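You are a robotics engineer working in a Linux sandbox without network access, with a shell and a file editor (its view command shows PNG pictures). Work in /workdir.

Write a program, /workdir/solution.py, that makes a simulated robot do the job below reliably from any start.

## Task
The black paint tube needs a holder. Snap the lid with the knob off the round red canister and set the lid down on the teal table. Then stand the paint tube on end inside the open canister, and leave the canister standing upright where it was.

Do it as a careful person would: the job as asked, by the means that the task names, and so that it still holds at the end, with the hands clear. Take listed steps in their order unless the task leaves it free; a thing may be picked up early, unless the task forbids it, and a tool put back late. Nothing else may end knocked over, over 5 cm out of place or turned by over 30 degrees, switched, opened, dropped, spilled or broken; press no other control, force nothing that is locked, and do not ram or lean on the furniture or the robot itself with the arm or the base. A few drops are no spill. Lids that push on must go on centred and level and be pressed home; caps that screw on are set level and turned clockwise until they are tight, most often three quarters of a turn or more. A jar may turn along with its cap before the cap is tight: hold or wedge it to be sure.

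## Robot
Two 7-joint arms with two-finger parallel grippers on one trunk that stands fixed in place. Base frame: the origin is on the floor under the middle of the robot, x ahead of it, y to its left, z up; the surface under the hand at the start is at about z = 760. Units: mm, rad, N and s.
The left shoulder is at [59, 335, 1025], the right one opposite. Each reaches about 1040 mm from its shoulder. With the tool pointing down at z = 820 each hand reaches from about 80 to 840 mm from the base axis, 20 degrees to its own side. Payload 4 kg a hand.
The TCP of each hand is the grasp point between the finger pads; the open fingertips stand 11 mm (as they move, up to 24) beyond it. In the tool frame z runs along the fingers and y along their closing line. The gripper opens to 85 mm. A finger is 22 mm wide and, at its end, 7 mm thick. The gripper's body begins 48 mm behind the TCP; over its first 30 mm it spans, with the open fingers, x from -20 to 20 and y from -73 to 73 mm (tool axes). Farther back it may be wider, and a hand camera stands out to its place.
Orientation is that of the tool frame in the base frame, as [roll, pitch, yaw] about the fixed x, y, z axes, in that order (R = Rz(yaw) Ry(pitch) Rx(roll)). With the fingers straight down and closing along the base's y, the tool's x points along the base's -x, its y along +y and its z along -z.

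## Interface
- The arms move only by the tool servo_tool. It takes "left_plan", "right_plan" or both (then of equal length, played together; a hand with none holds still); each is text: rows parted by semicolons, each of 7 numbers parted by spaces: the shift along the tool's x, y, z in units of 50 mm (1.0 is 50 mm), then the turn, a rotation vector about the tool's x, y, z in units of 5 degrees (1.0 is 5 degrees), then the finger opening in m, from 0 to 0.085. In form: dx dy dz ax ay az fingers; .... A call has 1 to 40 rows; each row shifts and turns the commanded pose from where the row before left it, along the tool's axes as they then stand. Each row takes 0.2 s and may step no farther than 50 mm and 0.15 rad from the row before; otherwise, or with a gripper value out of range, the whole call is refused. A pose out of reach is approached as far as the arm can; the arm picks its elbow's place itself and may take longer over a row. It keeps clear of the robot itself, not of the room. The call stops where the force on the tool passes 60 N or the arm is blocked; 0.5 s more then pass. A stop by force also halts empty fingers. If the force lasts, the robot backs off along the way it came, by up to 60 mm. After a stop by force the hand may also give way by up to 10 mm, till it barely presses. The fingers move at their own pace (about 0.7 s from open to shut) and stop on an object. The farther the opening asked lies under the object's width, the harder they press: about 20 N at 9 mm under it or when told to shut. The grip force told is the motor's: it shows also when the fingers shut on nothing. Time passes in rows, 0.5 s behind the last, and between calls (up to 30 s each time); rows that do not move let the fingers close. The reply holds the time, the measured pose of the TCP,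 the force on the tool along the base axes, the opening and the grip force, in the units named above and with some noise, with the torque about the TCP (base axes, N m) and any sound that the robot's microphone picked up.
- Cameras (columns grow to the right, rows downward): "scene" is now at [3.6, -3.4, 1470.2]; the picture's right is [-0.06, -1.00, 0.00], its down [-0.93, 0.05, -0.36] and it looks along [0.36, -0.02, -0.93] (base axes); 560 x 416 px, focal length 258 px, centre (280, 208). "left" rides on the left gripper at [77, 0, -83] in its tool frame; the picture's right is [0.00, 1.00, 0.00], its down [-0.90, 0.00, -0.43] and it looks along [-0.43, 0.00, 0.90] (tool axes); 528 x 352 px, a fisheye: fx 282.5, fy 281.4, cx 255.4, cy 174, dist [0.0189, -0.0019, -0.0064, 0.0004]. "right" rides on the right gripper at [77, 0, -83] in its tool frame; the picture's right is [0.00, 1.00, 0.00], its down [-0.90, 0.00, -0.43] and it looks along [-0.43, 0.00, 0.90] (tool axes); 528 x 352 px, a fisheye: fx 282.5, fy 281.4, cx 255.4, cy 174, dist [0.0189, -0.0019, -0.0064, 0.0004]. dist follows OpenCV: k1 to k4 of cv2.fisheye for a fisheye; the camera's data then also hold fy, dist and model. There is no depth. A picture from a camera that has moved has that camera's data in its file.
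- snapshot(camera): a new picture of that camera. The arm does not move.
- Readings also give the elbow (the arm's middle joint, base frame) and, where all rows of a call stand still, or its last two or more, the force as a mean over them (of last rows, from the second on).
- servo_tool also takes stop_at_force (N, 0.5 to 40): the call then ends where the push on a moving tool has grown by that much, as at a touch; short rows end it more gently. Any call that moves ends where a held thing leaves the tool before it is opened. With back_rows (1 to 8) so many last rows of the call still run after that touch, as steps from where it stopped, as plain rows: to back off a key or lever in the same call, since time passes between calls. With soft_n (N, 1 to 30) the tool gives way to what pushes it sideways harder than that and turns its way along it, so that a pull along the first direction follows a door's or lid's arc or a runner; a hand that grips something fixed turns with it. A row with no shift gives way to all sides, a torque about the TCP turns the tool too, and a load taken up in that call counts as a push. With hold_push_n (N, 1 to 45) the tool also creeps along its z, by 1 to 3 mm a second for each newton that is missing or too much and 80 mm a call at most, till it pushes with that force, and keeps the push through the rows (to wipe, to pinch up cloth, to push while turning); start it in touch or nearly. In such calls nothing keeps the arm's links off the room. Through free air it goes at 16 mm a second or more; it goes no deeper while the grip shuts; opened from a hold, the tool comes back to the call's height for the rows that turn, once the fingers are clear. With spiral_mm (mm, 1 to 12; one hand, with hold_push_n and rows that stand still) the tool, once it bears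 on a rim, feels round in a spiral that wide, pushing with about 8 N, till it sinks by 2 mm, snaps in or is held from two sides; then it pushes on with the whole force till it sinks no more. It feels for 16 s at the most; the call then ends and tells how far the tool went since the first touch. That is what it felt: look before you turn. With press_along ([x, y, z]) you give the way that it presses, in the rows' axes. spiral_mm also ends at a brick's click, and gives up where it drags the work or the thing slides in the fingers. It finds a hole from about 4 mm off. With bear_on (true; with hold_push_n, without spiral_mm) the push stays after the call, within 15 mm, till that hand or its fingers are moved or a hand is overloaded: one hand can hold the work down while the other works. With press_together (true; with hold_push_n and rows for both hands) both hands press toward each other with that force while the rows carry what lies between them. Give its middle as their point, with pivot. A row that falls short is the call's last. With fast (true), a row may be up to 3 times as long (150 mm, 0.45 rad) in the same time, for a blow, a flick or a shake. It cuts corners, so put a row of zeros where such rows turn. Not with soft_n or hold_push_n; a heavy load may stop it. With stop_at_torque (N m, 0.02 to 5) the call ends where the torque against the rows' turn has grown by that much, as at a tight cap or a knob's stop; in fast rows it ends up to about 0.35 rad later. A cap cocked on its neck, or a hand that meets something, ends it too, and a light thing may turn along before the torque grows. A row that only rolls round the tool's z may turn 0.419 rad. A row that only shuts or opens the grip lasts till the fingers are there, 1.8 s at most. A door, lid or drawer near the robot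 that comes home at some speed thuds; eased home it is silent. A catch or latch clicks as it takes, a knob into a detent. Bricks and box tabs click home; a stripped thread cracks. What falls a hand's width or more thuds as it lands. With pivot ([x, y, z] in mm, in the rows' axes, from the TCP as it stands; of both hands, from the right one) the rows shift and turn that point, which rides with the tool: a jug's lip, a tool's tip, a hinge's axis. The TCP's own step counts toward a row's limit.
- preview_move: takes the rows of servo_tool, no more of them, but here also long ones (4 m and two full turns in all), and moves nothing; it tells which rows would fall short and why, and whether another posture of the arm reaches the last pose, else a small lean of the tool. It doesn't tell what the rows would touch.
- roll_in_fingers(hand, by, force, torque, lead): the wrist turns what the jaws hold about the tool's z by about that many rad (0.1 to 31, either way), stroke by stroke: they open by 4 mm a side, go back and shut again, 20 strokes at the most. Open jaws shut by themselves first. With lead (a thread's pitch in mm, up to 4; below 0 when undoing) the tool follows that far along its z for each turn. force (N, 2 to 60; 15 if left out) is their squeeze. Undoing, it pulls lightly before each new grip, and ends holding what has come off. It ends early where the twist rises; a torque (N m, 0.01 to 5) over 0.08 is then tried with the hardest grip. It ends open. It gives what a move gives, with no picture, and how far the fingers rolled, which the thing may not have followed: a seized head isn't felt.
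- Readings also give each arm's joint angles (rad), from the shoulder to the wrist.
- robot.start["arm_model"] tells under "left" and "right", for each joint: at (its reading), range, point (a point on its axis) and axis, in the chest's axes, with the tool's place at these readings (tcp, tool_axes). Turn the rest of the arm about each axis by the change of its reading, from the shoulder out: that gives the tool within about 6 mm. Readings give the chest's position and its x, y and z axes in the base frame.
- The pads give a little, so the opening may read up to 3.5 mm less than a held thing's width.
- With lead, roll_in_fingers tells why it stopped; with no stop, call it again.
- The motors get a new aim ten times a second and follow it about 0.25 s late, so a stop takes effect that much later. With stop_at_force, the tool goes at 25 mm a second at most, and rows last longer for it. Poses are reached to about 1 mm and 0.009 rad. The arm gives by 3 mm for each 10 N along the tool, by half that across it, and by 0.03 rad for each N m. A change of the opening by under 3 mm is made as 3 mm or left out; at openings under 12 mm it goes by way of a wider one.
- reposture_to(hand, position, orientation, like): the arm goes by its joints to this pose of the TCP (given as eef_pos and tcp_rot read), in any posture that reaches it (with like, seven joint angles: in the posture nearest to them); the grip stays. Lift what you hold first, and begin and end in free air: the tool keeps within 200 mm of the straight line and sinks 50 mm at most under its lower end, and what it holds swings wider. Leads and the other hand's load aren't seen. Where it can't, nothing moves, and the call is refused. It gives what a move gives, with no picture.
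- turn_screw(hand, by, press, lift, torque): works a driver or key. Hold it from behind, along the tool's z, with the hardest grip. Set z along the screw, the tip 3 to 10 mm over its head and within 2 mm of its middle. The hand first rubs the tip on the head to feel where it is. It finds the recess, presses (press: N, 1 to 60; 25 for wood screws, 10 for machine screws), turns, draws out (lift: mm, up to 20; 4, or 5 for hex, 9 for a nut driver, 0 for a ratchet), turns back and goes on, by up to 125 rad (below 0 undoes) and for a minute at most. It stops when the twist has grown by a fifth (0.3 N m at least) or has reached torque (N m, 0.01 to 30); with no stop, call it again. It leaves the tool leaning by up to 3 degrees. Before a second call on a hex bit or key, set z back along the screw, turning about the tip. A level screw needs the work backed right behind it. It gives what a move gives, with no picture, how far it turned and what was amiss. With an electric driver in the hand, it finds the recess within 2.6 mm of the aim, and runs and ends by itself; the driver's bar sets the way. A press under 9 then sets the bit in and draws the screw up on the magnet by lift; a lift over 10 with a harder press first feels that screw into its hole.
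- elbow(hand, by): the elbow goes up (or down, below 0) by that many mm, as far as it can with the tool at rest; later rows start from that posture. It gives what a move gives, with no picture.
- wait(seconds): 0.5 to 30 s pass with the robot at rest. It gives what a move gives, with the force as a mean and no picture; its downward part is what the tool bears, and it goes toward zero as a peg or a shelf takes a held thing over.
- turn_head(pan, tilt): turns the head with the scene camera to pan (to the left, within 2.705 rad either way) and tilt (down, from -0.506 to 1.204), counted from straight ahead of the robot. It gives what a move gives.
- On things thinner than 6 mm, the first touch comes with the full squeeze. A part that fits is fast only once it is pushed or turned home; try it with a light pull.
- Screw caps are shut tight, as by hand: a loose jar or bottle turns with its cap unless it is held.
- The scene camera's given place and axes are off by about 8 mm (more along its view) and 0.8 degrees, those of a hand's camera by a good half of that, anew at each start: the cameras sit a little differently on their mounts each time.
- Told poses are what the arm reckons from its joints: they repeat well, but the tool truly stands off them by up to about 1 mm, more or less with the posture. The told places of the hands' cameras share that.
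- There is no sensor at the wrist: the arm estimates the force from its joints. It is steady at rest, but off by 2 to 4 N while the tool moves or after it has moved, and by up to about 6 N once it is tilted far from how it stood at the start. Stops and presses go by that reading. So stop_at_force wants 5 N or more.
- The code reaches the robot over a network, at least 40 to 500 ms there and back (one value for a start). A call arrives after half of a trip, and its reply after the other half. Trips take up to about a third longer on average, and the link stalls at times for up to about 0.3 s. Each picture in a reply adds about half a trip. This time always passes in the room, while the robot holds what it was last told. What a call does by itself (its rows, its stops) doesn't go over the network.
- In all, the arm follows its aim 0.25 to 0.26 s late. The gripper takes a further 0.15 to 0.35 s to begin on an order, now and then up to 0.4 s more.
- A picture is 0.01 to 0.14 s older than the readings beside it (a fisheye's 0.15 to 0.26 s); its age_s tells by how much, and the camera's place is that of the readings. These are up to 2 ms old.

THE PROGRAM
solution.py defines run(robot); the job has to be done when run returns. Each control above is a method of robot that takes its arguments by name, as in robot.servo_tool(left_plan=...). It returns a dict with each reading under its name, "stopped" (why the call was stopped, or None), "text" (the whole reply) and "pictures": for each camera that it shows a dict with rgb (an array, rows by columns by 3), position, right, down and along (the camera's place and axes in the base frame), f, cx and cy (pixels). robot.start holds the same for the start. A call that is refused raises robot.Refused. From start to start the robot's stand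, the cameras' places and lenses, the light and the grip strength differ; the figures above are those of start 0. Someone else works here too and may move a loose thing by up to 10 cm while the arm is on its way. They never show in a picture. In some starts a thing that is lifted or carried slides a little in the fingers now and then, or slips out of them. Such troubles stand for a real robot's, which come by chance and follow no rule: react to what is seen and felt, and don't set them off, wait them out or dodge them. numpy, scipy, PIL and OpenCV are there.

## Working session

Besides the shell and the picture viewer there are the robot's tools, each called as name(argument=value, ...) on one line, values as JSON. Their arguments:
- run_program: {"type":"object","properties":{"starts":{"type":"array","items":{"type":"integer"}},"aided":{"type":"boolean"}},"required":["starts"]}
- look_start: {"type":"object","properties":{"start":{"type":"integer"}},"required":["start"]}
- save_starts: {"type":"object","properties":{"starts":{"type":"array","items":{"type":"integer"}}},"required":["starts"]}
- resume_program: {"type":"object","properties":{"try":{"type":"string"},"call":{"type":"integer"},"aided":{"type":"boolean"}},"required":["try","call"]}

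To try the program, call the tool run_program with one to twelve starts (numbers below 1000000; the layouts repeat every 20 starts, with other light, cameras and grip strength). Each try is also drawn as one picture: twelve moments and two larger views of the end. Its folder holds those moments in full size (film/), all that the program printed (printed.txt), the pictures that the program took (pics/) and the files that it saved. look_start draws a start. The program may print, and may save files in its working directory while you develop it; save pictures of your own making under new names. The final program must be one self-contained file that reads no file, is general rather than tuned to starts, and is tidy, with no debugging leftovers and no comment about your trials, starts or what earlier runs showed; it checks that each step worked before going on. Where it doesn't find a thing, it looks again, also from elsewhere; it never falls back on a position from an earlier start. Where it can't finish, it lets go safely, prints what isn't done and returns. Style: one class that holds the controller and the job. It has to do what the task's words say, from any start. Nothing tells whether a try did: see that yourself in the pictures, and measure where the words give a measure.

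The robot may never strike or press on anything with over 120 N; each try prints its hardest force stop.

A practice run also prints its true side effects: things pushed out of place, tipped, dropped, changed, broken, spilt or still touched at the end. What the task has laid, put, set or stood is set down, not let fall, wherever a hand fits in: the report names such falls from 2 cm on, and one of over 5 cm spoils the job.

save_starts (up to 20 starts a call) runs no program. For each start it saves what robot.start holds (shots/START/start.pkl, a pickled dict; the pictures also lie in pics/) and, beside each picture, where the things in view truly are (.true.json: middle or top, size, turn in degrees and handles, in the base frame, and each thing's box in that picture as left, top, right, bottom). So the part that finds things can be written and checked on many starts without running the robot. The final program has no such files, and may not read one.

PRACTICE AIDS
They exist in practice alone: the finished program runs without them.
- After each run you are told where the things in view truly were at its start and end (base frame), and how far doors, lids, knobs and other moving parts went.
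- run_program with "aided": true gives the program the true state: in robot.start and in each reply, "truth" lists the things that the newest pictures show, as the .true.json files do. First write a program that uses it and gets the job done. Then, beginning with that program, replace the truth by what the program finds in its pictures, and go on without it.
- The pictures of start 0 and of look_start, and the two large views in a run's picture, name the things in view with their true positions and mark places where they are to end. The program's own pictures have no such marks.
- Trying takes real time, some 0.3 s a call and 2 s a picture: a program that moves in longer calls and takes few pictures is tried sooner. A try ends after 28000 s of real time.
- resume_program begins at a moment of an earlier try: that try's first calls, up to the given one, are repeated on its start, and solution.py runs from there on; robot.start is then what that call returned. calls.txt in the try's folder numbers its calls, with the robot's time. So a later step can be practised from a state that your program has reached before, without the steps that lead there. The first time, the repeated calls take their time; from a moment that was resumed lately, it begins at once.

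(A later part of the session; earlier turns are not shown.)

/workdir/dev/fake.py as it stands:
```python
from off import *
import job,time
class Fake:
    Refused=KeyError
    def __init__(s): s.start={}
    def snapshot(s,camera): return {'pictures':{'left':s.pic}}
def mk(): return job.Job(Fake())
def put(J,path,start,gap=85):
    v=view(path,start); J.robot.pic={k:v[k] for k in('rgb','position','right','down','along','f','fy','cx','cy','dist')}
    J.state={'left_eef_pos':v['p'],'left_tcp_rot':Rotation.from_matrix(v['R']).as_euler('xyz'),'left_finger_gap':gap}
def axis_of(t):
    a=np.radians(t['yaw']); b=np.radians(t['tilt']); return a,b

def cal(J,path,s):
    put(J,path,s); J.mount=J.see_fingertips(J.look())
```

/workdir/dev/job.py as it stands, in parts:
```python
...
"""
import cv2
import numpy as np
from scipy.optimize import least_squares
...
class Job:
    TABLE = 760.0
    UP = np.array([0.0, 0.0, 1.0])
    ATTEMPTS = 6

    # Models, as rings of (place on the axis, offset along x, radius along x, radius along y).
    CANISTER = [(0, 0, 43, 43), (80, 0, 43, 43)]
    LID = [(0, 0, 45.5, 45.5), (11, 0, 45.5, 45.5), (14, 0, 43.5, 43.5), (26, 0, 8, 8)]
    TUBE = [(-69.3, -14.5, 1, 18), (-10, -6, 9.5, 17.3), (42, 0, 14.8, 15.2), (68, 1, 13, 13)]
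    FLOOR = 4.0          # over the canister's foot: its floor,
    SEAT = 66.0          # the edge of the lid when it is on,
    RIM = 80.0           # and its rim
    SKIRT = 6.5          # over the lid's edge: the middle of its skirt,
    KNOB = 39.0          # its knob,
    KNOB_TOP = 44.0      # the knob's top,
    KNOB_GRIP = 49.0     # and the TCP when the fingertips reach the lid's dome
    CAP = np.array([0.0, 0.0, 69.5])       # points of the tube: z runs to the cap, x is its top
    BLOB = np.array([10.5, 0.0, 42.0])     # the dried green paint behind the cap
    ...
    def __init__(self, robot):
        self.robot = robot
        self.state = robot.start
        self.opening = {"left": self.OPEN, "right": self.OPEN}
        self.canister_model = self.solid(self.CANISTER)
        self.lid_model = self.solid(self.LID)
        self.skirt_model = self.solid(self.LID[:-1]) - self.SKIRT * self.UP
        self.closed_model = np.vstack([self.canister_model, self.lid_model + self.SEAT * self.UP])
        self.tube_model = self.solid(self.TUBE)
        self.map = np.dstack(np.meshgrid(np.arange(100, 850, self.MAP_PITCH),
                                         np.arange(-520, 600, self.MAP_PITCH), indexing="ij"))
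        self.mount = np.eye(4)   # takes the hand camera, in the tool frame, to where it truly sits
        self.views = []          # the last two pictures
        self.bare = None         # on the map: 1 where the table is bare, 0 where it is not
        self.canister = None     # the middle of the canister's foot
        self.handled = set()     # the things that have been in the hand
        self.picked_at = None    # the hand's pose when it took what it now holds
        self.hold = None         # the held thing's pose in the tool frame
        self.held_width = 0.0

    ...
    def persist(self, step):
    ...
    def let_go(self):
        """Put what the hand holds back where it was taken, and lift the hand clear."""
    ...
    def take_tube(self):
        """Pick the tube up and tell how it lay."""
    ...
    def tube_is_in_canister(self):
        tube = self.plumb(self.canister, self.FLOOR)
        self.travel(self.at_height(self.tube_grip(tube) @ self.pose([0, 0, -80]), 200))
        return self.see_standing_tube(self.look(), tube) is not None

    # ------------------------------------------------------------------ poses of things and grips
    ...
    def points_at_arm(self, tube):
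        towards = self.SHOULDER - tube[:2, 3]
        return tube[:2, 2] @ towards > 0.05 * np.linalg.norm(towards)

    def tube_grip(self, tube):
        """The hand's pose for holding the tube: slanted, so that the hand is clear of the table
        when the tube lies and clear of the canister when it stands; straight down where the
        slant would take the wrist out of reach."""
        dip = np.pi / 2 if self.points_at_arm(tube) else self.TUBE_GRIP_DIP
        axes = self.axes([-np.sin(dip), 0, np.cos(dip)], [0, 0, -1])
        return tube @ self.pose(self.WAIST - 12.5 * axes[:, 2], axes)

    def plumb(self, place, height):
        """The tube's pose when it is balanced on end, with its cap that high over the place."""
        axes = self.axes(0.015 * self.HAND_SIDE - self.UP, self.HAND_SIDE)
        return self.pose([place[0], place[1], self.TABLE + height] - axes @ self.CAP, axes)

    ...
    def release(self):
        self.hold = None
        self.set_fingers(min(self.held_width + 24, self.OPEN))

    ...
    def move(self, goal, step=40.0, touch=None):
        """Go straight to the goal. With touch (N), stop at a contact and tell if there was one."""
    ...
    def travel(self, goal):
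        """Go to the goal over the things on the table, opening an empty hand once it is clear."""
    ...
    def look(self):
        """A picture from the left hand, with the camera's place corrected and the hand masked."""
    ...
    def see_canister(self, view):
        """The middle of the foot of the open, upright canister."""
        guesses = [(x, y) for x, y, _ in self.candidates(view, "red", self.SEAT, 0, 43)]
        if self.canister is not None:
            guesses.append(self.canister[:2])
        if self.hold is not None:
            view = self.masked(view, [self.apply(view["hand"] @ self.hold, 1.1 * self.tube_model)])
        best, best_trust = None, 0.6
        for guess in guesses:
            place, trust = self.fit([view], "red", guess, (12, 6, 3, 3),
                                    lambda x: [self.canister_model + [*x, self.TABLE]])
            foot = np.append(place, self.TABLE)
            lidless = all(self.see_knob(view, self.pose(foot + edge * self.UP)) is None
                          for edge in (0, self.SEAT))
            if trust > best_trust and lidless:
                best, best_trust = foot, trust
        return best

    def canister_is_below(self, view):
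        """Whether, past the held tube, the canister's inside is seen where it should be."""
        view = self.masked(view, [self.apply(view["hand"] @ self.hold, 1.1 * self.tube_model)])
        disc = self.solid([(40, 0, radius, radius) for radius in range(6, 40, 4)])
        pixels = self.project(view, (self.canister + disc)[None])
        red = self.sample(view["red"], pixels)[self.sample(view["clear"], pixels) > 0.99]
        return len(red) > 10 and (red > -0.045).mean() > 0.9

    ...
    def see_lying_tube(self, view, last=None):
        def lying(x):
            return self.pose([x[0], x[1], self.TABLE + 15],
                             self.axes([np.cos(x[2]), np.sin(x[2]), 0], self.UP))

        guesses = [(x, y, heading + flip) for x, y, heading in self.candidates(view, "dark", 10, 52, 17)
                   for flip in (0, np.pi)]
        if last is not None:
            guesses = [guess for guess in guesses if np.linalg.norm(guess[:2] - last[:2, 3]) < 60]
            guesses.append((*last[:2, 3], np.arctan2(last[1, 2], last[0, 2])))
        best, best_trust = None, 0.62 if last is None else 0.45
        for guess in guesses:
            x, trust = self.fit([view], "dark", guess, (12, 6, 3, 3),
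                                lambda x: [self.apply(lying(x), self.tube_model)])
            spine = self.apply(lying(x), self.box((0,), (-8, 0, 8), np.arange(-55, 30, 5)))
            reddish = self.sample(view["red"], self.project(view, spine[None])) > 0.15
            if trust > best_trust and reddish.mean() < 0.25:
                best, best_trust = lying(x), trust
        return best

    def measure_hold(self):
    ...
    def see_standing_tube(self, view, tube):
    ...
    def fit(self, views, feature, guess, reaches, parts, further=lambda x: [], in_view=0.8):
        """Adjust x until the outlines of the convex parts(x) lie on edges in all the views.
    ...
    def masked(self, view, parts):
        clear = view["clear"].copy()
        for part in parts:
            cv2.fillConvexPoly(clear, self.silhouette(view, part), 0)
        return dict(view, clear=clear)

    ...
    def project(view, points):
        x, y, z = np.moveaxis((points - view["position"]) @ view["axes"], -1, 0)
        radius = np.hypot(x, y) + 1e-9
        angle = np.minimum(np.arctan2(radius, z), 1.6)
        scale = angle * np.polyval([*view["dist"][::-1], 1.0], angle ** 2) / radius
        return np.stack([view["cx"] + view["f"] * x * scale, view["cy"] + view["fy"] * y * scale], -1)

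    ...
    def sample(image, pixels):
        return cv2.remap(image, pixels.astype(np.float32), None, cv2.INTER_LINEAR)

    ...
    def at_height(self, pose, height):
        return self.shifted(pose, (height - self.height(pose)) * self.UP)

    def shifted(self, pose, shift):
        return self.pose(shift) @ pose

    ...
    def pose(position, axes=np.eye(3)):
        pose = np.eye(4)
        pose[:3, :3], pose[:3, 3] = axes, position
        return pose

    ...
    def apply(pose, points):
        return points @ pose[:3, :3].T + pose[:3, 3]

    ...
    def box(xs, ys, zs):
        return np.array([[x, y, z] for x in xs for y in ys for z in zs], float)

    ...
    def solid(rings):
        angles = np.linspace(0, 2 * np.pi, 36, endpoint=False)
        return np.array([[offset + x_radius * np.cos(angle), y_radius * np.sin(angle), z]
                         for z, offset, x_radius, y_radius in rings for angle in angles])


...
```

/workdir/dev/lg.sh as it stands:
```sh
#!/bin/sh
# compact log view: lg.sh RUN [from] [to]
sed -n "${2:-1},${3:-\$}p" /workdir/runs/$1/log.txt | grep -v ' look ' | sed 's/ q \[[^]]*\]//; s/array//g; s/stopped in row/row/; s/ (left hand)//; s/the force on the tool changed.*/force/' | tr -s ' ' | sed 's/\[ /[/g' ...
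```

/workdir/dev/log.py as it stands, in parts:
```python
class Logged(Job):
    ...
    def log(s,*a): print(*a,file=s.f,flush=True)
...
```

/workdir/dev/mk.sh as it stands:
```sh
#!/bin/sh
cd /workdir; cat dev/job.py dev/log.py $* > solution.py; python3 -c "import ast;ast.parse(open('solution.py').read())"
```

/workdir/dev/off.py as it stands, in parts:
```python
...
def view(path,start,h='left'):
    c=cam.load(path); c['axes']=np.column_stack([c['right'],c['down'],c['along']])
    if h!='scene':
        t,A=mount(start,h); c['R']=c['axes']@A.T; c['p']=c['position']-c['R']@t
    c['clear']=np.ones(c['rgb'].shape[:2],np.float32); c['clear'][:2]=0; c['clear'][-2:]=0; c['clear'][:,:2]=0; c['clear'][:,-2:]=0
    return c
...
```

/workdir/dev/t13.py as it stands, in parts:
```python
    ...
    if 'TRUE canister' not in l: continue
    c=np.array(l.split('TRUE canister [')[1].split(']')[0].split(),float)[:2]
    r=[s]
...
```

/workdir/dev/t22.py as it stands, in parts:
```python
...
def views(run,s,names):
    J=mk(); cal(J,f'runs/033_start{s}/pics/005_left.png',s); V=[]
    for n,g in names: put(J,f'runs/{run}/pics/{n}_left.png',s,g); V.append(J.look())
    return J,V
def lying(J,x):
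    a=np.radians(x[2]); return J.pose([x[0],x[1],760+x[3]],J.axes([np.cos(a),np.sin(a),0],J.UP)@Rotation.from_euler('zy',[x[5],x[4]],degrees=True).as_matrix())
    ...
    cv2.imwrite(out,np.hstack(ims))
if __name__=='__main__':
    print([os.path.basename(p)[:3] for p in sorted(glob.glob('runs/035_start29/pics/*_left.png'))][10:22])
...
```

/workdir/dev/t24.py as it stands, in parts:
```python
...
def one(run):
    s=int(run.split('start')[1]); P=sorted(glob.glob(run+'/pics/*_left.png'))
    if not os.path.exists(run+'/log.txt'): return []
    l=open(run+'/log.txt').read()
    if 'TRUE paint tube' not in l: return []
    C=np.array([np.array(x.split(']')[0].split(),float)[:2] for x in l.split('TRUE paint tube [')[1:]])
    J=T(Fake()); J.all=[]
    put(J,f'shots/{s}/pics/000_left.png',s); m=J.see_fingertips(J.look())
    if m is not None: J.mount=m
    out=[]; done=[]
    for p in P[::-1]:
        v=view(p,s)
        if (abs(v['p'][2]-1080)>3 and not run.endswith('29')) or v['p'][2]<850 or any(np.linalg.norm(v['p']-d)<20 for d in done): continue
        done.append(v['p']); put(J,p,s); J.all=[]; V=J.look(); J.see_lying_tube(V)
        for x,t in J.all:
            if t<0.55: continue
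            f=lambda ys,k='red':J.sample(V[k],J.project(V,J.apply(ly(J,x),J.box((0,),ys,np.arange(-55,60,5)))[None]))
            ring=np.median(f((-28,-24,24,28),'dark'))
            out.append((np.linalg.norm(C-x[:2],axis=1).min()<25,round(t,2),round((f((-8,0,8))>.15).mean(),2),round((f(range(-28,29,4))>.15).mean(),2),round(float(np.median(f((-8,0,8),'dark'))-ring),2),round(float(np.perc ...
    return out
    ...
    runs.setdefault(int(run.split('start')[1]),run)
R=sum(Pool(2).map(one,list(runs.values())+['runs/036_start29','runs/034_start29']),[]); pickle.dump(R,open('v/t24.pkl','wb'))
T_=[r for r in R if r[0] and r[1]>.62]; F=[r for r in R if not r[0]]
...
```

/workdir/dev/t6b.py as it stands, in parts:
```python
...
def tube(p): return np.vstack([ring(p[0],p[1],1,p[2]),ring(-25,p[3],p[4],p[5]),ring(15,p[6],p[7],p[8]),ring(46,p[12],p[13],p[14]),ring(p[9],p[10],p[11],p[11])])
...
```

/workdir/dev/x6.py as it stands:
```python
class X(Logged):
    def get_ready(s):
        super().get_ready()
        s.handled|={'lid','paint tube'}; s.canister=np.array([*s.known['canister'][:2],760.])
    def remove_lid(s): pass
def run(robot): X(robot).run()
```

View /workdir/v/a.png

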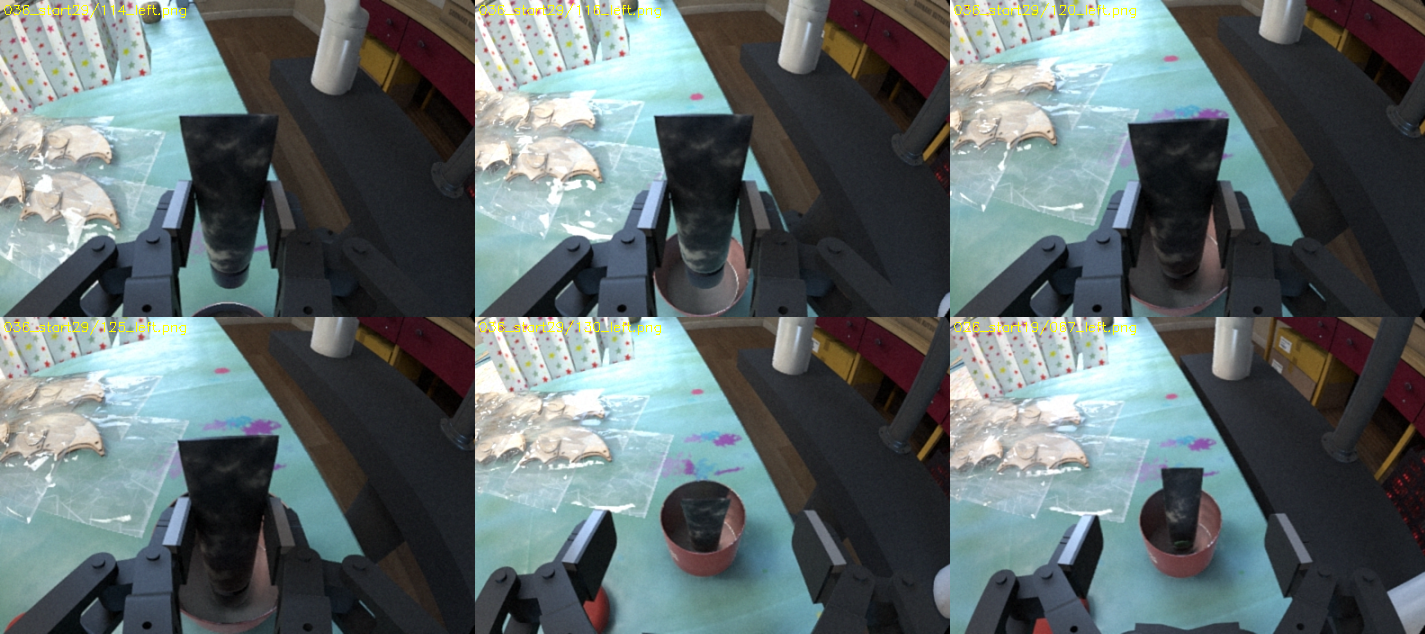

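```bash
cd /workdir; cp dev/job.py dev/job_v3.py; python3 - <<'EOF'
import re
s=open('dev/job.py').read()
def rep(a,b):
    global s
    assert s.count(a)==1,a
    s=s.replace(a,b)
rep('''        self.tube_model = self.solid(self.TUBE)
''','''        self.tube_model = self.solid(self.TUBE)
        self.overturned_tube_model = self.solid(self.OVERTURNED_TUBE)
''')
rep('''    FLOOR = 4.0 ''','''    OVERTURNED_TUBE = [(-69.3, -14.5, 1, 18), (-10, -7.5, 9.5, 17.3), (42, 0, 14.8, 15.2),
                       (68, 5.8, 13, 13)]
    FLOOR = 4.0 ''')
rep('''        dip = np.pi / 2 if self.points_at_arm(tube) else self.TUBE_GRIP_DIP
        axes = self.axes([-np.sin(dip), 0, np.cos(dip)], [0, 0, -1])
        return tube @ self.pose(self.WAIST - 12.5 * axes[:, 2], axes)
''','''        dip, back = (np.pi / 2, 8.5) if self.points_at_arm(tube) else (self.TUBE_GRIP_DIP, 12.5)
        axes = self.axes([-np.sin(dip), 0, np.cos(dip)], [0, 0, -1])
        return tube @ self.pose(self.WAIST - back * axes[:, 2], axes)
''')
rep('''        best, best_trust = None, 0.62 if last is None else 0.45
        for guess in guesses:
            x, trust = self.fit([view], "dark", guess, (12, 6, 3, 3),
                                lambda x: [self.apply(lying(x), self.tube_model)])
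            spine = self.apply(lying(x), self.box((0,), (-8, 0, 8), np.arange(-55, 30, 5)))
            reddish = self.sample(view["red"], self.project(view, spine[None])) > 0.15
            if trust > best_trust and reddish.mean() < 0.25:
                best, best_trust = lying(x), trust
        return best
''','''        models = [self.tube_model] + [self.overturned_tube_model] * ("paint tube" in self.handled)
        best, best_trust = None, 0.55 if last is None else 0.45
        for guess, model in product(guesses, models):
            x, trust = self.fit([view], "dark", guess, (12, 6, 3, 3),
                                lambda x: [self.apply(lying(x), model)])
            if trust > best_trust and self.is_black_bar(view, lying(x)):
                best, best_trust = lying(x), trust
        return best

    def is_black_bar(self, view, tube):
        """Whether it is dark there and light on both sides, with little red about."""
        zone = self.apply(tube, self.box((0,), np.arange(-28, 29, 4), np.arange(-55, 60, 5)))
        strips = self.project(view, zone.reshape(15, -1, 3))
        dark = self.sample((view["dark"] + 6) * view["clear"], strips)
        contrast = np.median(dark[5:10]) - np.median(dark[[0, 1, -2, -1]])
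        return contrast > 0.3 and np.mean(self.sample(view["red"], strips) > 0.15) < 0.14
''')
rep('''import cv2
''','''from itertools import product

import cv2
''')
rep('''        view = self.masked(view, [self.apply(view["hand"] @ self.hold, 1.1 * self.tube_model)])
        disc''','''        view = self.masked(view, [self.apply(view["hand"] @ self.hold, 1.15 * self.tube_model)])
        disc''')
rep("(red > -0.045).mean() > 0.9","(red > -0.045).mean() > 0.8")
open('dev/job.py','w').write(s)
EOF
cat > dev/t25.py <<'EOF'
from t22 import *
def ly(J,x): return J.pose([x[0],x[1],775],J.axes([np.cos(x[2]),np.sin(x[2]),0],J.UP))
def test(run,s,names,true):
    J,V=views(run,s,names); J.handled={'paint tube'}; a=np.radians(true[2]); d=np.array([np.cos(a),np.sin(a)])
    for (n,g),v in zip(names,V):
        o=[]
        for last in(None,ly(J,[*(true[:2]-6*d),a]),ly(J,[*(true[:2]+6*d),a])):
            t0=time.time(); r=J.see_lying_tube(v,last)
            o.append('None' if r is None else 'ax %5.1f side %4.1f hd %4.0f (%.1fs)'%((r[:2,3]-true[:2])@d,np.cross(d,r[:2,3]-true[:2]),np.degrees(np.arctan2(r[1,2],r[0,2]))-true[2],time.time()-t0))
        print(run,n,round(v['hand'][2,3]-760),*o,sep=' | ')
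test('035_start29',29,[('115',85),('117',85),('120',85),('123',85),('126',60),('141',85),('144',60)],np.array([380,-95,-17]))
test('034_start29',29,[('069',85),('074',85),('078',60)],np.array([378,-96,113]))
P=[os.path.basename(p)[:3] for p in sorted(glob.glob('runs/033_start29/pics/*_left.png'))]
test('033_start29',29,[(P[-3],85),(P[-2],85),(P[-1],60)],np.array([379,-140,-20]))
EOF
python3 dev/t25.py 2>&1 | grep -v Warn
```

```text
  o.append('None' if r is None else 'ax %5.1f side %4.1f hd %4.0f (%.1fs)'%((r[:2,3]-true[:2])@d,np.cross(d,r[:2,3]-true[:2]),np.degrees(np.arctan2(r[1,2],r[0,2]))-true[2],time.time()-t0))
035_start29 | 115 | 320 | ax  -4.6 side  3.4 hd    0 (0.8s) | ax  -4.6 side  3.4 hd    0 (0.6s) | ax  -4.6 side  3.4 hd    0 (0.6s)
035_start29 | 117 | 320 | ax  -5.7 side  2.9 hd    0 (0.8s) | ax  -5.7 side  2.9 hd    0 (0.5s) | ax  -5.7 side  2.9 hd    0 (0.5s)
035_start29 | 120 | 320 | ax  -3.2 side  0.8 hd    0 (0.8s) | ax  -3.2 side  0.8 hd    0 (0.5s) | ax  -3.2 side  0.8 hd    0 (0.5s)
035_start29 | 123 | 107 | ax  -1.2 side  0.5 hd    0 (0.8s) | ax  -1.2 side  0.5 hd    0 (0.6s) | ax  -1.2 side  0.5 hd    0 (0.7s)
035_start29 | 126 | 28 | ax  49.7 side  0.5 hd   -0 (0.6s) | ax  -1.4 side  0.4 hd   -0 (0.4s) | ax  11.4 side  0.4 hd   -0 (0.4s)
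035_start29 | 141 | 320 | ax  -2.2 side  0.9 hd    0 (0.9s) | ax  -2.2 side  0.9 hd    0 (0.5s) | ax  -2.2 side  0.9 hd    0 (0.5s)
035_start29 | 144 | 107 | ax  -1.7 side  0.1 hd    0 (0.8s) | ax  -1.7 side  0.1 hd    0 (0.6s) | ax  -1.7 side  0.1 hd    0 (0.7s)
034_start29 | 069 | 320 | ax  -0.3 side -0.5 hd   -0 (0.8s) | ax  -0.3 side -0.5 hd   -0 (0.5s) | ax  -0.3 side -0.5 hd   -0 (0.5s)
034_start29 | 074 | 108 | None | ax   0.0 side -0.3 hd    0 (0.6s) | ax   0.0 side -0.3 hd    0 (0.6s)
034_start29 | 078 | 29 | ax  -0.5 side -0.7 hd    0 (0.7s) | ax  -0.5 side -0.7 hd    0 (0.7s) | ax  -0.5 side -0.7 hd    0 (0.8s)
033_start29 | 036 | 320 | ax   0.7 side  1.8 hd   -0 (0.9s) | ax   0.7 side  1.8 hd   -0 (0.5s) | ax   0.7 side  1.8 hd   -0 (0.5s)
033_start29 | 039 | 108 | ax   0.0 side  1.0 hd   -0 (0.8s) | ax   0.0 side  1.0 hd   -0 (0.5s) | ax   0.0 side  1.0 hd   -0 (0.6s)
033_start29 | 043 | 28 | ax  -0.9 side  0.4 hd   -0 (0.8s) | ax  -0.9 side  0.4 hd   -0 (0.6s) | ax  -0.9 side  0.4 hd   -0 (0.5s)
```

```bash
cd /workdir; sed -i 's/None, 0.55 if last is None else 0.45/None, 0.6 if last is None else 0.45/' dev/job.py; cat > dev/t26.py <<'EOF'
from t22 import *
def fits(J,view,tube,rolls=(0,180)):
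    cap = J.apply(tube, J.CAP); out=[]
    for roll in rolls:
        T=tube[:3,:3]@Rotation.from_euler('z',roll,degrees=True).as_matrix()
        def standing(x):
            axes = Rotation.from_rotvec(np.radians(x[2:])).as_matrix() @ T
            return J.pose(cap + [x[0], x[1], 0] - axes @ J.CAP, axes)
        R=[]
        for lean in J.box((0, -12, 12), (0, -12, 12), (0,)):
            x, trust = J.fit([view], "dark", [0, 0, *lean], (24, 12, 6, 3, 3),
                                lambda x: [J.apply(standing(x), J.tube_model)],
                                lambda x: np.tile(x * [0.5, 0.5, 0, 0, 0.01], 20))
            R.append((round(float(trust),2),x.round().tolist()))
        out.append(max(R))
    return out
if __name__=='__main__':
    J,V=views('036_start29',29,[('130',85)]); print(fits(J,V[0],J.plumb([420,110],4)))
    for run in sorted(glob.glob('runs/026*')+glob.glob('runs/033_start3*')):
        s=int(run.split('start')[1]); P=sorted(glob.glob(run+'/pics/*_left.png')); l=open(run+'/log.txt').read()
        c=np.array(l.split('TRUE canister [')[1].split(']')[0].split(),float)[:2]
        J=mk(); cal(J,P[1],s)
        if J.mount is None: continue
        put(J,P[-1],s); print(run,fits(J,J.look(),J.plumb(c,4)))
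    J,V=views('036_start29',29,[('092',85)]); print('empty',V[0]['hand'][:3,3],fits(J,V[0],J.plumb([420,110],4)))
EOF
python3 dev/t26.py
```

```text
[(0.48, [-1.0, 0.0, -11.0, 0.0, -1.0]), (0.47, [-1.0, 1.0, 1.0, -4.0, -13.0])]
runs/026_start19 [(0.68, [-1.0, -0.0, -1.0, -0.0, 1.0]), (0.77, [-1.0, 1.0, 11.0, -3.0, -0.0])]
runs/026_start21 [(0.78, [0.0, -1.0, -3.0, 1.0, -0.0]), (0.77, [0.0, 1.0, 9.0, -2.0, -0.0])]
runs/026_start23 [(0.77, [-0.0, -0.0, -0.0, -0.0, -1.0]), (0.75, [-1.0, 1.0, 12.0, -3.0, -1.0])]
runs/026_start34 [(0.78, [0.0, -0.0, -3.0, 1.0, -1.0]), (0.77, [0.0, 1.0, 9.0, -2.0, -0.0])]
runs/026_start35 [(0.68, [-1.0, 0.0, -1.0, -0.0, 1.0]), (0.7, [-1.0, 1.0, 11.0, -3.0, -0.0])]
runs/033_start30 [(0.0, [0.0, 0.0, 12.0, 12.0, 0.0]), (0.0, [0.0, 0.0, 12.0, 12.0, 0.0])]
runs/033_start36 [(0.0, [0.0, 0.0, 12.0, 12.0, 0.0]), (0.0, [0.0, 0.0, 12.0, 12.0, 0.0])]
runs/033_start37 [(0.62, [-0.0, -10.0, -20.0, 6.0, 49.0]), (0.71, [-2.0, -0.0, 12.0, -4.0, 0.0])]
runs/033_start38 [(0.0, [0.0, 0.0, 12.0, 12.0, 0.0]), (0.0, [0.0, 0.0, 12.0, 12.0, 0.0])]
runs/033_start39 [(0.0, [0.0, 0.0, 12.0, 12.0, 0.0]), (0.0, [0.0, 0.0, 12.0, 12.0, 0.0])]
empty [441.  191.7 959.3] [(0.36, [0.0, -0.0, -7.0, 16.0, 61.0]), (0.42, [0.0, 0.0, 7.0, 19.0, 71.0])]
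```

```bash
cd /workdir; python3 - <<'EOF'
s=open('dev/job.py').read()
def rep(a,b):
    global s
    assert s.count(a)==1,a
    s=s.replace(a,b)
rep('''        self.travel(self.at_height(self.tube_grip(tube) @ self.pose([0, 0, -80]), 200))
        return self.see_standing_tube(self.look(), tube) is not None
''','''        for back in (80, 220):
            self.travel(self.at_height(self.tube_grip(tube) @ self.pose([0, 0, -back]), 200))
            if self.see_standing_tube(self.look(), tube) is not None:
                return True
        return False
''')
open('dev/job.py','w').write(s)
EOF
sh dev/mk.sh dev/x6.py
```

```text
(no output)
```

resume_program(try="033_start29", call=40, aided=true)

```text
start 29: the program ran to its end; ended at 180 s after 65 calls; force stops 0; side effects: none; picture: runs/037_start29/film.png
truly, at the start (base frame, mm): canister middle [420.0, 110.0, 800.0], turned 90.0 degrees; paint tube middle [379.0, -140.0, 775.0], turned 160.0 degrees; oval tin top [420.0, 110.0, 764.0], turned 90.0 degrees; box lid middle [620.0, 350.0, 857.0], turned 102.0 degrees; stapler arm middle [420.0, 331.0, 801.0], turned to -0.0 degrees (shut 0.0, open 9.0); craft kit in cellophane middle [604.0, -208.0, 768.0], turned 68.0 degrees; craft kit in cellophane middle [585.0, -81.0, 765.0], turned 66.0 degrees; gift box middle [620.0, 350.0, 808.0], turned 102.0 degrees; stapler middle [420.0, 330.0, 776.0], turned 110.0 degrees; lid middle [420.0, 110.0, 848.0], turned 90.0 degrees; disc sander plug middle [482.0, 600.0, 845.0], turned 90.0 degrees; paper gift bag middle [511.0, -514.0, 874.0]; paper gift bag middle [608.0, -507.0, 874.0]; craft kit in cellophane middle [727.0, -270.0, 773.0], turned 75.0 degrees; craft kit in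 cellophane middle [741.0, -127.0, 771.0], turned 66.0 degrees; paper gift bag middle [687.0, -509.0, 874.0]
truly, at the end (base frame, mm): canister middle [420.0, 110.0, 800.0], turned 90.0 degrees; paint tube middle [423.0, 123.0, 833.0], turned 78.0 degrees; oval tin top [420.0, 110.0, 764.0], turned 90.0 degrees; stapler arm middle [420.0, 331.0, 801.0], turned to -0.0 degrees (shut 0.0, open 9.0); lid middle [592.0, 163.0, 782.0], turned 90.0 degrees; stapler middle [420.0, 330.0, 776.0], turned 110.0 degrees; box lid middle [620.0, 350.0, 857.0], turned 102.0 degrees; gift box middle [620.0, 350.0, 808.0], turned 102.0 degrees; paper gift bag middle [511.0, -514.0, 874.0]; craft kit in cellophane middle [586.0, -82.0, 765.0], turned 65.0 degrees; paper gift bag middle [608.0, -507.0, 874.0]; paper gift bag middle [534.0, -648.0, 874.0]; paper gift bag middle [608.0, -640.0, 874.0]
truly, parts that move: stapler arm turns from 0 (shut) to 9 (open) degrees: -0 at the start, -0 to -0 on the way, -0 at the end
Done: the lid lies on the table and the paint tube stands in the canister.
```

```bash
cd /workdir; sh dev/lg.sh 037_start29 | grep -v 'play' | tail -42; ls runs/037_start29/pics | grep left.png | tr '\n' ' '
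```

```text
t=93.8 repo [349.7 99.9 1079.5] [0.0, -0.0, -1.0] gap 85.2 
 see_lying_tube (([377.3, -95.3, 775. ]), ([-22.3, 52.8, 0. ]), 112.9)
t=97.3 repo [377. -95.9 1079.4] [-0.0, 0.0, -1.0] gap 85.2 
 see_lying_tube (([378.6, -96.1, 775. ]), ([-22.1, 52.9, 0. ]), 112.7)
t=104.8 repo [389.2 -121.6 1010. ] [0.0, 0.0, -1.0] gap 85.2 
 see_lying_tube (([378.9, -95. , 775. ]), ([-22.4, 52.7, 0. ]), 113.0)
 see_lying_tube (([379. , -95.4, 775. ]), ([-22.5, 52.7, 0. ]), 113.1)
 TRUE paint tube [379. -95. 765. 165. -66.]
 TRUE paint tube [379. -95. 796. 164. -66.]
 TRUE paint tube [379. -94. 986. 172. -67.]
t=124.8 repo [351.2 -87.2 1009.5] [-0.01, -0.0, -1.0] gap 35.5 
 TRUE paint tube [378. -95. 986. 172. 164.]
 TRUE paint tube [378. -96. 926. 172. 164.]
 TRUE paint tube [378. -94. 795. 175. 164.]
 TRUE paint tube [378. -94. 766. 165. 164.]
 TRUE paint tube [378. -95. 766. 165. 163.]
t=139.7 repo [349.8 100.2 1080.2] [-0.0, -0.0, -1.0] gap 85.2 
 see_lying_tube (([377.4, -91.5, 775. ]), ([54.9, -16.3, 0. ]), -16.6)
t=143.0 repo [377.7 -92.5 1079.9] [-0.0, 0.0, -1.0] gap 85.2 
 see_lying_tube (([377.5, -93.7, 775. ]), ([54.9, -16.5, 0. ]), -16.7)
 see_lying_tube (([377.1, -94.6, 775. ]), ([54.9, -16.6, 0. ]), -16.8)
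 see_lying_tube (([376.4, -94. , 775. ]), ([54.8, -16.8, 0. ]), -17.0)
 TRUE paint tube [379. -95. 796. 165. 163.]
 TRUE paint tube [378. -94. 988. 166. 163.]
t=163.0 repo [403.2 53.5 1010.1] [-0.24, -0.87, -0.44] gap 34.8 
 TRUE paint tube [397. 34. 976. 103. -109.]
 TRUE paint tube [397. 35. 938. 102. -114.]
 hold [403.3 45.7 938.7] lean [-0.1 -1.1 57.3] 
 TRUE paint tube [414. 98. 934. 102. -102.]
 hold [415.9 106.6 933.6] lean [1.7 3. 57.2] 
 below True 232 [-0.087, -0.064, -0.006]
 TRUE paint tube [417. 102. 934. 106. -108.]
 TRUE paint tube [417. 102. 849. 107. -107.]
 TRUE paint tube [416. 102. 849. 107. -107.]
 hold [418.6 110.2 849.2] lean [-0.5 -1.2 57.3] 
 below True 87 [-0.013, -0.009, 0.011]
 TRUE paint tube [416. 102. 843. 106. -106.]
 TRUE paint tube [416. 102. 834. 106. -106.]
 hold [418.3 110.7 834. ] lean [-0. -0.7 57.3] 
 TRUE paint tube [423. 124. 834. 90. 73.]
 TRUE paint tube [423. 123. 833. 90. 78.]
 see_standing_tube (([420.9, 122. , 832.6]), ([-2.1, -9. , -56.5]), -103.1)
058_left.png 061_left.png 064_left.png 067_left.png 070_left.png 072_left.png 077_left.png 081_left.png 098_left.png 100_left.png 104_left.png 107_left.png 114_left.png 117_left.png 120_left.png 125_left.png 130_left.png 
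```

```bash
cd /workdir; cat > dev/x4.py <<'EOF'
class X(Logged):
    """lays the tube down anew with another heading, then does the tube step"""
    def run(s):
        s.persist(s.get_ready); s.persist(s.remove_lid)
        k=int(abs(s.robot.start['left_eef_pos'][0]*100)); rng=np.random.default_rng(k)
        s.points_at_arm=lambda t:True; s.take_tube()
        a=np.radians(HEAD[k%len(HEAD)]+rng.uniform(-15,15))
        p=s.canister[:2]+[rng.uniform(-45,-10),rng.uniform(-270,-150)]
        new=s.pose([*p,775],s.axes([np.cos(a),np.sin(a),0],s.UP))
        print('laid',p.round(),round(np.degrees(a)))
        G=s.tube_grip(new); s.travel(s.shifted(G,40*s.UP)); s.move(s.shifted(G,-10*s.UP),step=4,touch=6); s.release(); s.let_go()
        del s.points_at_arm; s.log('=====')
        print(s.persist(s.stand_tube))
HEAD=[20,60,100,140,180,215,260]
def run(robot):
    try: X(robot).run()
    except Exception as e: print('crash',repr(e))
EOF
sh dev/mk.sh dev/x4.py
```

```text
(no output)
```

run_program(starts=[40,41,42,43,44,45], aided=true)

```text
start 40: the program ran to its end; ended at 215 s after 107 calls; force stops 0; side effects: none; picture: runs/038_start40/film.png
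truly, at the start (base frame, mm): canister middle [370.0, 60.0, 800.0], turned 90.0 degrees; paint tube middle [329.0, -190.0, 775.0], turned 160.0 degrees; lid middle [370.0, 60.0, 848.0], turned 90.0 degrees; box lid middle [570.0, 300.0, 857.0], turned 102.0 degrees; stapler arm middle [369.0, 281.0, 801.0], turned to -0.0 degrees (shut 0.0, open 9.0); stapler middle [370.0, 280.0, 776.0], turned 110.0 degrees; gift box middle [570.0, 300.0, 808.0], turned 102.0 degrees; craft kit in cellophane middle [535.0, -131.0, 765.0], turned 66.0 degrees; craft kit in cellophane middle [554.0, -258.0, 768.0], turned 68.0 degrees; disc sander plug middle [432.0, 550.0, 845.0], turned 90.0 degrees
truly, at the end (base frame, mm): canister middle [369.0, 60.0, 800.0], turned 90.0 degrees; paint tube middle [370.0, 63.0, 833.0], turned -123.0 degrees; oval tin top [369.0, 60.0, 764.0], turned 90.0 degrees; stapler arm middle [369.0, 281.0, 801.0], turned to -0.0 degrees (shut 0.0, open 9.0); lid middle [548.0, 108.0, 782.0], turned 90.0 degrees; stapler middle [370.0, 280.0, 776.0], turned 110.0 degrees; box lid middle [570.0, 300.0, 857.0], turned 102.0 degrees; gift box middle [570.0, 300.0, 808.0], turned 102.0 degrees; paper gift bag middle [462.0, -564.0, 874.0]; paper gift bag middle [558.0, -556.0, 874.0]; craft kit in cellophane middle [534.0, -131.0, 765.0], turned 66.0 degrees; paper gift bag middle [484.0, -697.0, 874.0]; paper gift bag middle [637.0, -558.0, 874.0]; paper gift bag middle [558.0, -689.0, 874.0]
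truly, parts that move: stapler arm turns from 0 (shut) to 9 (open) degrees: -0 at the start, -0 to -0 on the way, -0 at the end
laid [ 337. -140.] 132
True

start 41: the program ran to its end; ended at 145 s after 86 calls; force stops 0; side effects: none; picture: runs/038_start41/film.png
truly, at the start (base frame, mm): canister middle [420.0, 110.0, 800.0], turned 90.0 degrees; paint tube middle [379.0, -140.0, 775.0], turned 160.0 degrees; craft kit in cellophane middle [585.0, -81.0, 765.0], turned 66.0 degrees; lid middle [420.0, 110.0, 848.0], turned 90.0 degrees; craft kit in cellophane middle [604.0, -208.0, 768.0], turned 68.0 degrees; stapler arm middle [419.0, 331.0, 801.0], turned to -0.0 degrees (shut 0.0, open 9.0); craft kit in cellophane middle [741.0, -127.0, 771.0], turned 66.0 degrees; box lid middle [620.0, 350.0, 857.0], turned 102.0 degrees; stapler middle [420.0, 330.0, 776.0], turned 110.0 degrees; craft kit in cellophane middle [727.0, -270.0, 773.0], turned 75.0 degrees; gift box middle [620.0, 350.0, 808.0], turned 102.0 degrees; paper gift bag middle [608.0, -506.0, 874.0]; paper gift bag middle [512.0, -514.0, 874.0]; paper gift bag middle [687.0, -508.0, 874.0]
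truly, at the end (base frame, mm): canister middle [420.0, 110.0, 800.0], turned 90.0 degrees; paint tube middle [418.0, 112.0, 833.0], turned -118.0 degrees; oval tin top [420.0, 110.0, 764.0], turned 90.0 degrees; stapler arm middle [419.0, 331.0, 801.0], turned to -0.0 degrees (shut 0.0, open 9.0); lid middle [596.0, 165.0, 782.0], turned 90.0 degrees; stapler middle [420.0, 330.0, 776.0], turned 110.0 degrees; box lid middle [620.0, 350.0, 857.0], turned 102.0 degrees; gift box middle [620.0, 350.0, 808.0], turned 102.0 degrees; paper gift bag middle [512.0, -514.0, 874.0]; craft kit in cellophane middle [585.0, -81.0, 765.0], turned 66.0 degrees; paper gift bag middle [608.0, -506.0, 874.0]; paper gift bag middle [534.0, -647.0, 874.0]; paper gift bag middle [608.0, -639.0, 874.0]
truly, parts that move: stapler arm turns from 0 (shut) to 9 (open) degrees: -0 at the start, -0 to -0 on the way, -0 at the end
laid [383. -45.] 6
True

start 42: the program ran to its end; ended at 193 s after 109 calls; force stops 0; side effects: none; picture: runs/038_start42/film.png
truly, at the start (base frame, mm): canister middle [370.0, 110.0, 800.0], turned 90.0 degrees; paint tube middle [329.0, -140.0, 775.0], turned 160.0 degrees; lid middle [370.0, 110.0, 848.0], turned 90.0 degrees; craft kit in cellophane middle [535.0, -81.0, 765.0], turned 66.0 degrees; stapler arm middle [370.0, 331.0, 801.0], turned to -0.0 degrees (shut 0.0, open 9.0); box lid middle [570.0, 350.0, 857.0], turned 102.0 degrees; craft kit in cellophane middle [554.0, -208.0, 768.0], turned 68.0 degrees; stapler middle [370.0, 330.0, 776.0], turned 110.0 degrees; gift box middle [570.0, 350.0, 808.0], turned 102.0 degrees; craft kit in cellophane middle [691.0, -127.0, 771.0], turned 66.0 degrees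; craft kit in cellophane middle [677.0, -270.0, 773.0], turned 75.0 degrees; paper gift bag middle [461.0, -514.0, 874.0]
truly, at the end (base frame, mm): canister middle [369.0, 110.0, 800.0], turned 90.0 degrees; paint tube middle [365.0, 113.0, 833.0], turned -120.0 degrees; oval tin top [369.0, 110.0, 764.0], turned 90.0 degrees; stapler arm middle [370.0, 331.0, 801.0], turned to -0.0 degrees (shut 0.0, open 9.0); lid middle [540.0, 165.0, 782.0], turned 91.0 degrees; stapler middle [370.0, 330.0, 776.0], turned 110.0 degrees; box lid middle [570.0, 350.0, 857.0], turned 102.0 degrees; gift box middle [570.0, 350.0, 808.0], turned 102.0 degrees; paper gift bag middle [461.0, -514.0, 874.0]; paper gift bag middle [558.0, -507.0, 874.0]; paper gift bag middle [484.0, -648.0, 874.0]; craft kit in cellophane middle [532.0, -82.0, 765.0], turned 67.0 degrees; paper gift bag middle [558.0, -640.0, 874.0]; paper gift bag middle [637.0, -509.0, 874.0]
truly, parts that move: stapler arm turns from 0 (shut) to 9 (open) degrees: -0 at the start, -0 to -0 on the way, -0 at the end
laid [343. -68.] 133
True

start 43: the program ran to its end; ended at 350 s after 171 calls; force stops 0; side effects: none; picture: runs/038_start43/film.png
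truly, at the start (base frame, mm): canister middle [320.0, 110.0, 800.0], turned 90.0 degrees; paint tube middle [279.0, -140.0, 775.0], turned 160.0 degrees; box lid middle [520.0, 350.0, 857.0], turned 102.0 degrees; craft kit in cellophane middle [485.0, -81.0, 765.0], turned 66.0 degrees; lid middle [320.0, 110.0, 848.0], turned 90.0 degrees; gift box middle [520.0, 350.0, 808.0], turned 102.0 degrees; stapler arm middle [319.0, 331.0, 801.0], turned to -0.0 degrees (shut 0.0, open 9.0); craft kit in cellophane middle [504.0, -208.0, 768.0], turned 68.0 degrees; stapler middle [320.0, 330.0, 776.0], turned 110.0 degrees; craft kit in cellophane middle [641.0, -127.0, 771.0], turned 66.0 degrees; disc sander plug middle [382.0, 600.0, 845.0], turned 90.0 degrees; craft kit in cellophane middle [627.0, -270.0, 773.0], turned 75.0 degrees; disc sander cord middle [543.0, 572.0, 768.0]
truly, at the end (base frame, mm): canister middle [320.0, 108.0, 800.0], turned 90.0 degrees; paint tube middle [284.0, -53.0, 775.0], turned 65.0 degrees; oval tin top [320.0, 108.0, 764.0], turned 90.0 degrees; craft kit in cellophane middle [485.0, -81.0, 765.0], turned 66.0 degrees; lid middle [492.0, 164.0, 782.0], turned 91.0 degrees; paper gift bag middle [412.0, -514.0, 874.0]; paper gift bag middle [508.0, -506.0, 874.0]; craft kit in cellophane middle [504.0, -208.0, 768.0], turned 68.0 degrees; paper gift bag middle [434.0, -647.0, 874.0]; stapler arm middle [319.0, 331.0, 801.0], turned to -0.0 degrees (shut 0.0, open 9.0); paper gift bag middle [587.0, -508.0, 874.0]; paper gift bag middle [508.0, -639.0, 874.0]; stapler middle [320.0, 330.0, 776.0], turned 110.0 degrees; paper gift bag middle [583.0, -643.0, 874.0]; paper gift bag middle [657.0, -502.0, 874.0]; box lid middle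 [520.0, 350.0, 857.0], turned 102.0 degrees
truly, parts that move: stapler arm turns from 0 (shut) to 9 (open) degrees: -0 at the start, -0 to -0 on the way, -0 at the end
laid [284. -52.] 245
Setback: the fingers met something on their way down
Setback: the fingers met something on their way down
Setback: the fingers met something on their way down
Setback: the fingers met something on their way down
Setback: the fingers met something on their way down
Setback: the fingers met something on their way down
False

start 44: the program ran to its end; ended at 181 s after 107 calls; force stops 0; side effects: none; picture: runs/038_start44/film.png
truly, at the start (base frame, mm): canister middle [370.0, 60.0, 800.0], turned 90.0 degrees; paint tube middle [329.0, -190.0, 775.0], turned 160.0 degrees; lid middle [370.0, 60.0, 848.0], turned 90.0 degrees; craft kit in cellophane middle [535.0, -131.0, 765.0], turned 66.0 degrees; craft kit in cellophane middle [554.0, -258.0, 768.0], turned 68.0 degrees; box lid middle [570.0, 300.0, 857.0], turned 102.0 degrees; stapler arm middle [370.0, 281.0, 801.0], turned to -0.0 degrees (shut 0.0, open 9.0); craft kit in cellophane middle [691.0, -177.0, 771.0], turned 66.0 degrees; gift box middle [570.0, 300.0, 808.0], turned 102.0 degrees; stapler middle [370.0, 280.0, 776.0], turned 110.0 degrees; craft kit in cellophane middle [677.0, -320.0, 773.0], turned 75.0 degrees; paper gift bag middle [558.0, -557.0, 874.0]; paper gift bag middle [461.0, -564.0, 874.0]; paper gift bag middle [637.0, -559.0, 874.0]; paper gift bag middle [707.0, -552.0, 874.0]
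truly, at the end (base frame, mm): canister middle [369.0, 60.0, 800.0], turned 90.0 degrees; paint tube middle [368.0, 63.0, 833.0], turned -116.0 degrees; oval tin top [369.0, 60.0, 764.0], turned 90.0 degrees; stapler arm middle [370.0, 281.0, 801.0], turned to -0.0 degrees (shut 0.0, open 9.0); lid middle [545.0, 107.0, 782.0], turned 90.0 degrees; stapler middle [370.0, 280.0, 776.0], turned 110.0 degrees; box lid middle [570.0, 300.0, 857.0], turned 102.0 degrees; gift box middle [570.0, 300.0, 808.0], turned 102.0 degrees; paper gift bag middle [461.0, -564.0, 874.0]; paper gift bag middle [558.0, -557.0, 874.0]; craft kit in cellophane middle [535.0, -131.0, 765.0], turned 66.0 degrees; paper gift bag middle [484.0, -698.0, 874.0]; paper gift bag middle [637.0, -559.0, 874.0]; paper gift bag middle [558.0, -690.0, 874.0]
truly, parts that move: stapler arm turns from 0 (shut) to 9 (open) degrees: -0 at the start, -0 to -0 on the way, -0 at the end
laid [ 332. -158.] 60
True

start 45: the program ran to its end; ended at 314 s after 156 calls; force stops 0; side effects: none; picture: runs/038_start45/film.png
truly, at the start (base frame, mm): canister middle [420.0, 110.0, 800.0], turned 90.0 degrees; paint tube middle [379.0, -140.0, 775.0], turned 160.0 degrees; lid middle [420.0, 110.0, 848.0], turned 90.0 degrees; box lid middle [620.0, 350.0, 857.0], turned 102.0 degrees; stapler arm middle [420.0, 331.0, 801.0], turned to -0.0 degrees (shut 0.0, open 9.0); stapler middle [420.0, 330.0, 776.0], turned 110.0 degrees; gift box middle [620.0, 350.0, 808.0], turned 102.0 degrees; craft kit in cellophane middle [585.0, -81.0, 765.0], turned 66.0 degrees; craft kit in cellophane middle [604.0, -208.0, 768.0], turned 68.0 degrees; disc sander plug middle [482.0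, 600.0, 845.0], turned 90.0 degrees; disc sander cord middle [643.0, 572.0, 768.0]
truly, at the end (base frame, mm): canister middle [420.0, 109.0, 800.0], turned 89.0 degrees; paint tube middle [382.0, -47.0, 776.0], turned -26.0 degrees; oval tin top [420.0, 109.0, 764.0], turned 89.0 degrees; paper gift bag middle [511.0, -514.0, 874.0]; craft kit in cellophane middle [585.0, -81.0, 765.0], turned 66.0 degrees; paper gift bag middle [608.0, -507.0, 874.0]; paper gift bag middle [534.0, -648.0, 874.0]; craft kit in cellophane middle [604.0, -208.0, 768.0], turned 68.0 degrees; paper gift bag middle [608.0, -640.0, 874.0]
truly, parts that move: stapler arm turns from 0 (shut) to 9 (open) degrees: -0 at the start, -0 to -0 on the way, -0 at the end
laid [383. -46.] 154
Setback: the paint tube was not found
Setback: the paint tube was not found
Setback: the paint tube was not found
Setback: the paint tube was not found
Setback: the paint tube was not found
Setback: it found no way there; nothing moved
False
```

```bash
cd /workdir; n=$(grep -n '=====' runs/038_start45/log.txt | cut -d: -f1); sh dev/lg.sh 038_start45 $n $((n+50)); ls runs/038_start45/pics | grep left.png | tr '\n' ' '; grep -n snapshot runs/038_start45/calls.txt | cut -d' ' -f1-2 | tr '\n' ' '; sh dev/lg.sh 038_start45 | tail -8
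```

```text
=====
t=92.7 play [408.4 -58.3 1010.5] [-0.0, -0.0, -1.0] gap 59.7 
t=94.6 play [408.5 -58.3 1010.1] [-0.0, -0.0, -1.0] gap 85.3 
t=102.9 repo [441.4 189.7 1009.2] [-0.23, -0.87, -0.43] gap 85.3 
t=105.0 play [441.3 189.7 961.1] [-0.23, -0.87, -0.44] gap 85.3 
 see_standing_tube None
t=108.0 play [473.6 311.4 960. ] [-0.23, -0.87, -0.44] gap 85.3 
 see_standing_tube None
t=110.3 play [474.1 311.6 1010.2] [-0.23, -0.87, -0.44] gap 85.3 
t=113.9 repo [419.9 109.6 1080.1] [0.0, -0.0, -1.0] gap 85.3 
 see_canister [417.5 109.6 760. ]
t=116.0 repo [350.2 100.4 1080.5] [0.0, -0.0, -1.0] gap 85.3 
 see_lying_tube None
t=120.5 repo [349.5 -120.9 1080.1] [0.0, 0.0, -1.0] gap 85.3 
 see_lying_tube None
t=124.9 repo [520.1 0.5 1080.2] [-0.0, -0.0, -1.0] gap 85.3 
 see_lying_tube None
t=129.2 repo [519.8 219.8 1080.5] [-0.0, -0.0, -1.0] gap 85.3 
 see_lying_tube None
t=134.2 repo [330. 320.8 1080.2] [-0.0, -0.0, -1.0] gap 85.3 
 see_lying_tube None
LETGO
t=138.9 repo [439. 189.2 1010.2] [-0.23, -0.87, -0.43] gap 85.3 
t=140.2 play [439. 190.2 959.7] [-0.24, -0.87, -0.44] gap 85.3 
 see_standing_tube None
t=142.8 play [471.4 311.8 960.4] [-0.23, -0.87, -0.44] gap 85.3 
 see_standing_tube None
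t=145.4 play [471. 311.1 1010.6] [-0.23, -0.87, -0.44] gap 85.3 
t=148.8 repo [417.9 109.5 1080.4] [-0.0, 0.0, -1.0] gap 85.3 
 see_canister [417.6 109.3 760. ]
t=151.0 repo [350.1 100.3 1080.3] [-0.0, 0.0, -1.0] gap 85.3 
 see_lying_tube None
t=155.4 repo [349.8 -120.4 1080.2] [0.0, 0.0, -1.0] gap 85.3 
 see_lying_tube None
t=159.8 repo [520.1 0.5 1079.8] [-0.01, 0.0, -1.0] gap 85.3 
 see_lying_tube None
t=164.4 repo [520.3 220.3 1080.4] [-0.0, 0.0, -1.0] gap 85.3 
000_left.png 005_left.png 007_left.png 010_left.png 012_left.png 016_left.png 030_left.png 034_left.png 037_left.png 040_left.png 044_left.png 064_left.png 066_left.png 070_left.png 073_left.png 076_left.png 078_left.png 081_left.png 083_left.png 087_left.png 089_left.png 093_left.png 095_left.png 097_left.png 100_left.png 102_left.png 105_left.png 108_left.png 110_left.png 114_left.png 116_left.png 119_left.png 121_left.png 123_left.png 126_left.png 129_left.png 131_left.png 135_left.png 137_left.png 139_left.png 142_left.png 144_left.png 146_left.png 150_left.png 152_left.png 155_left.png 158_left.png 160_left.png 162_left.png 165_left.png 167_left.png 170_left.png 173_left.png 176_left.png 178_left.png 180_left.png 183_left.png 185_left.png 187_left.png 4:4 9.3 6:6 11.0 8:8 13.4 10:10 15.7 13:13 21.0 24:24 43.7 27:27 48.6 29:29 52.9 32:32 57.4 35:35 63.1 50:50 105.5 52:52 108.4 55:55 114.3 57:57 116.5 59:59 121.0 61:61 125.3 63:63 129.6 65:65 134.7 68:68 140.7 70:70 143.3 73:73 149.2 75:75 151.4 77:77 156.0 79:79 160.2 81:81 164.8 83:83 169.7 86:86 175.8 88:88 178.4 91:91 184.3 93:93 186.5 95:95 190.8 97:97 195.1 99:99 199.6 101:101 204.5 104:104 210.3 106:106 213.2 109:109 219.0 111:111 221.2 113:113 225.5 115:115 229.8 117:117 234.2 119:119 239.1 122:122 245.2 124:124 248.7 127:127 254.4 129:129 256.6 131:131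 261.9 133:133 266.9 135:135 271.5 137:137 276.6 140:140 283.5 142:142 286.3 145:145 292.1 147:147 294.3 149:149 298.6 151:151 304.1 153:153 308.2 155:155 312.6 t=303.7 repo [559.8 350. 1080.1] [0.0, -0.0, -1.0] gap 85.3 
 see_lying_tube None
t=307.7 repo [349.5 99.9 1080. ] [0.01, 0.01, -1.0] gap 85.3 
 see_lying_tube None
t=312.2 repo [349.9 -120.4 1079.5] [-0.0, -0.0, -1.0] gap 85.3 
 see_lying_tube (([721.8, 516.8, 775. ]), ([1.5, -57.3, 0. ]), -88.5)
t=312.2 repo [349.9 -120.4 1079.5] [-0.0, -0.0, -1.0] gap 85.3 
LETGO
```

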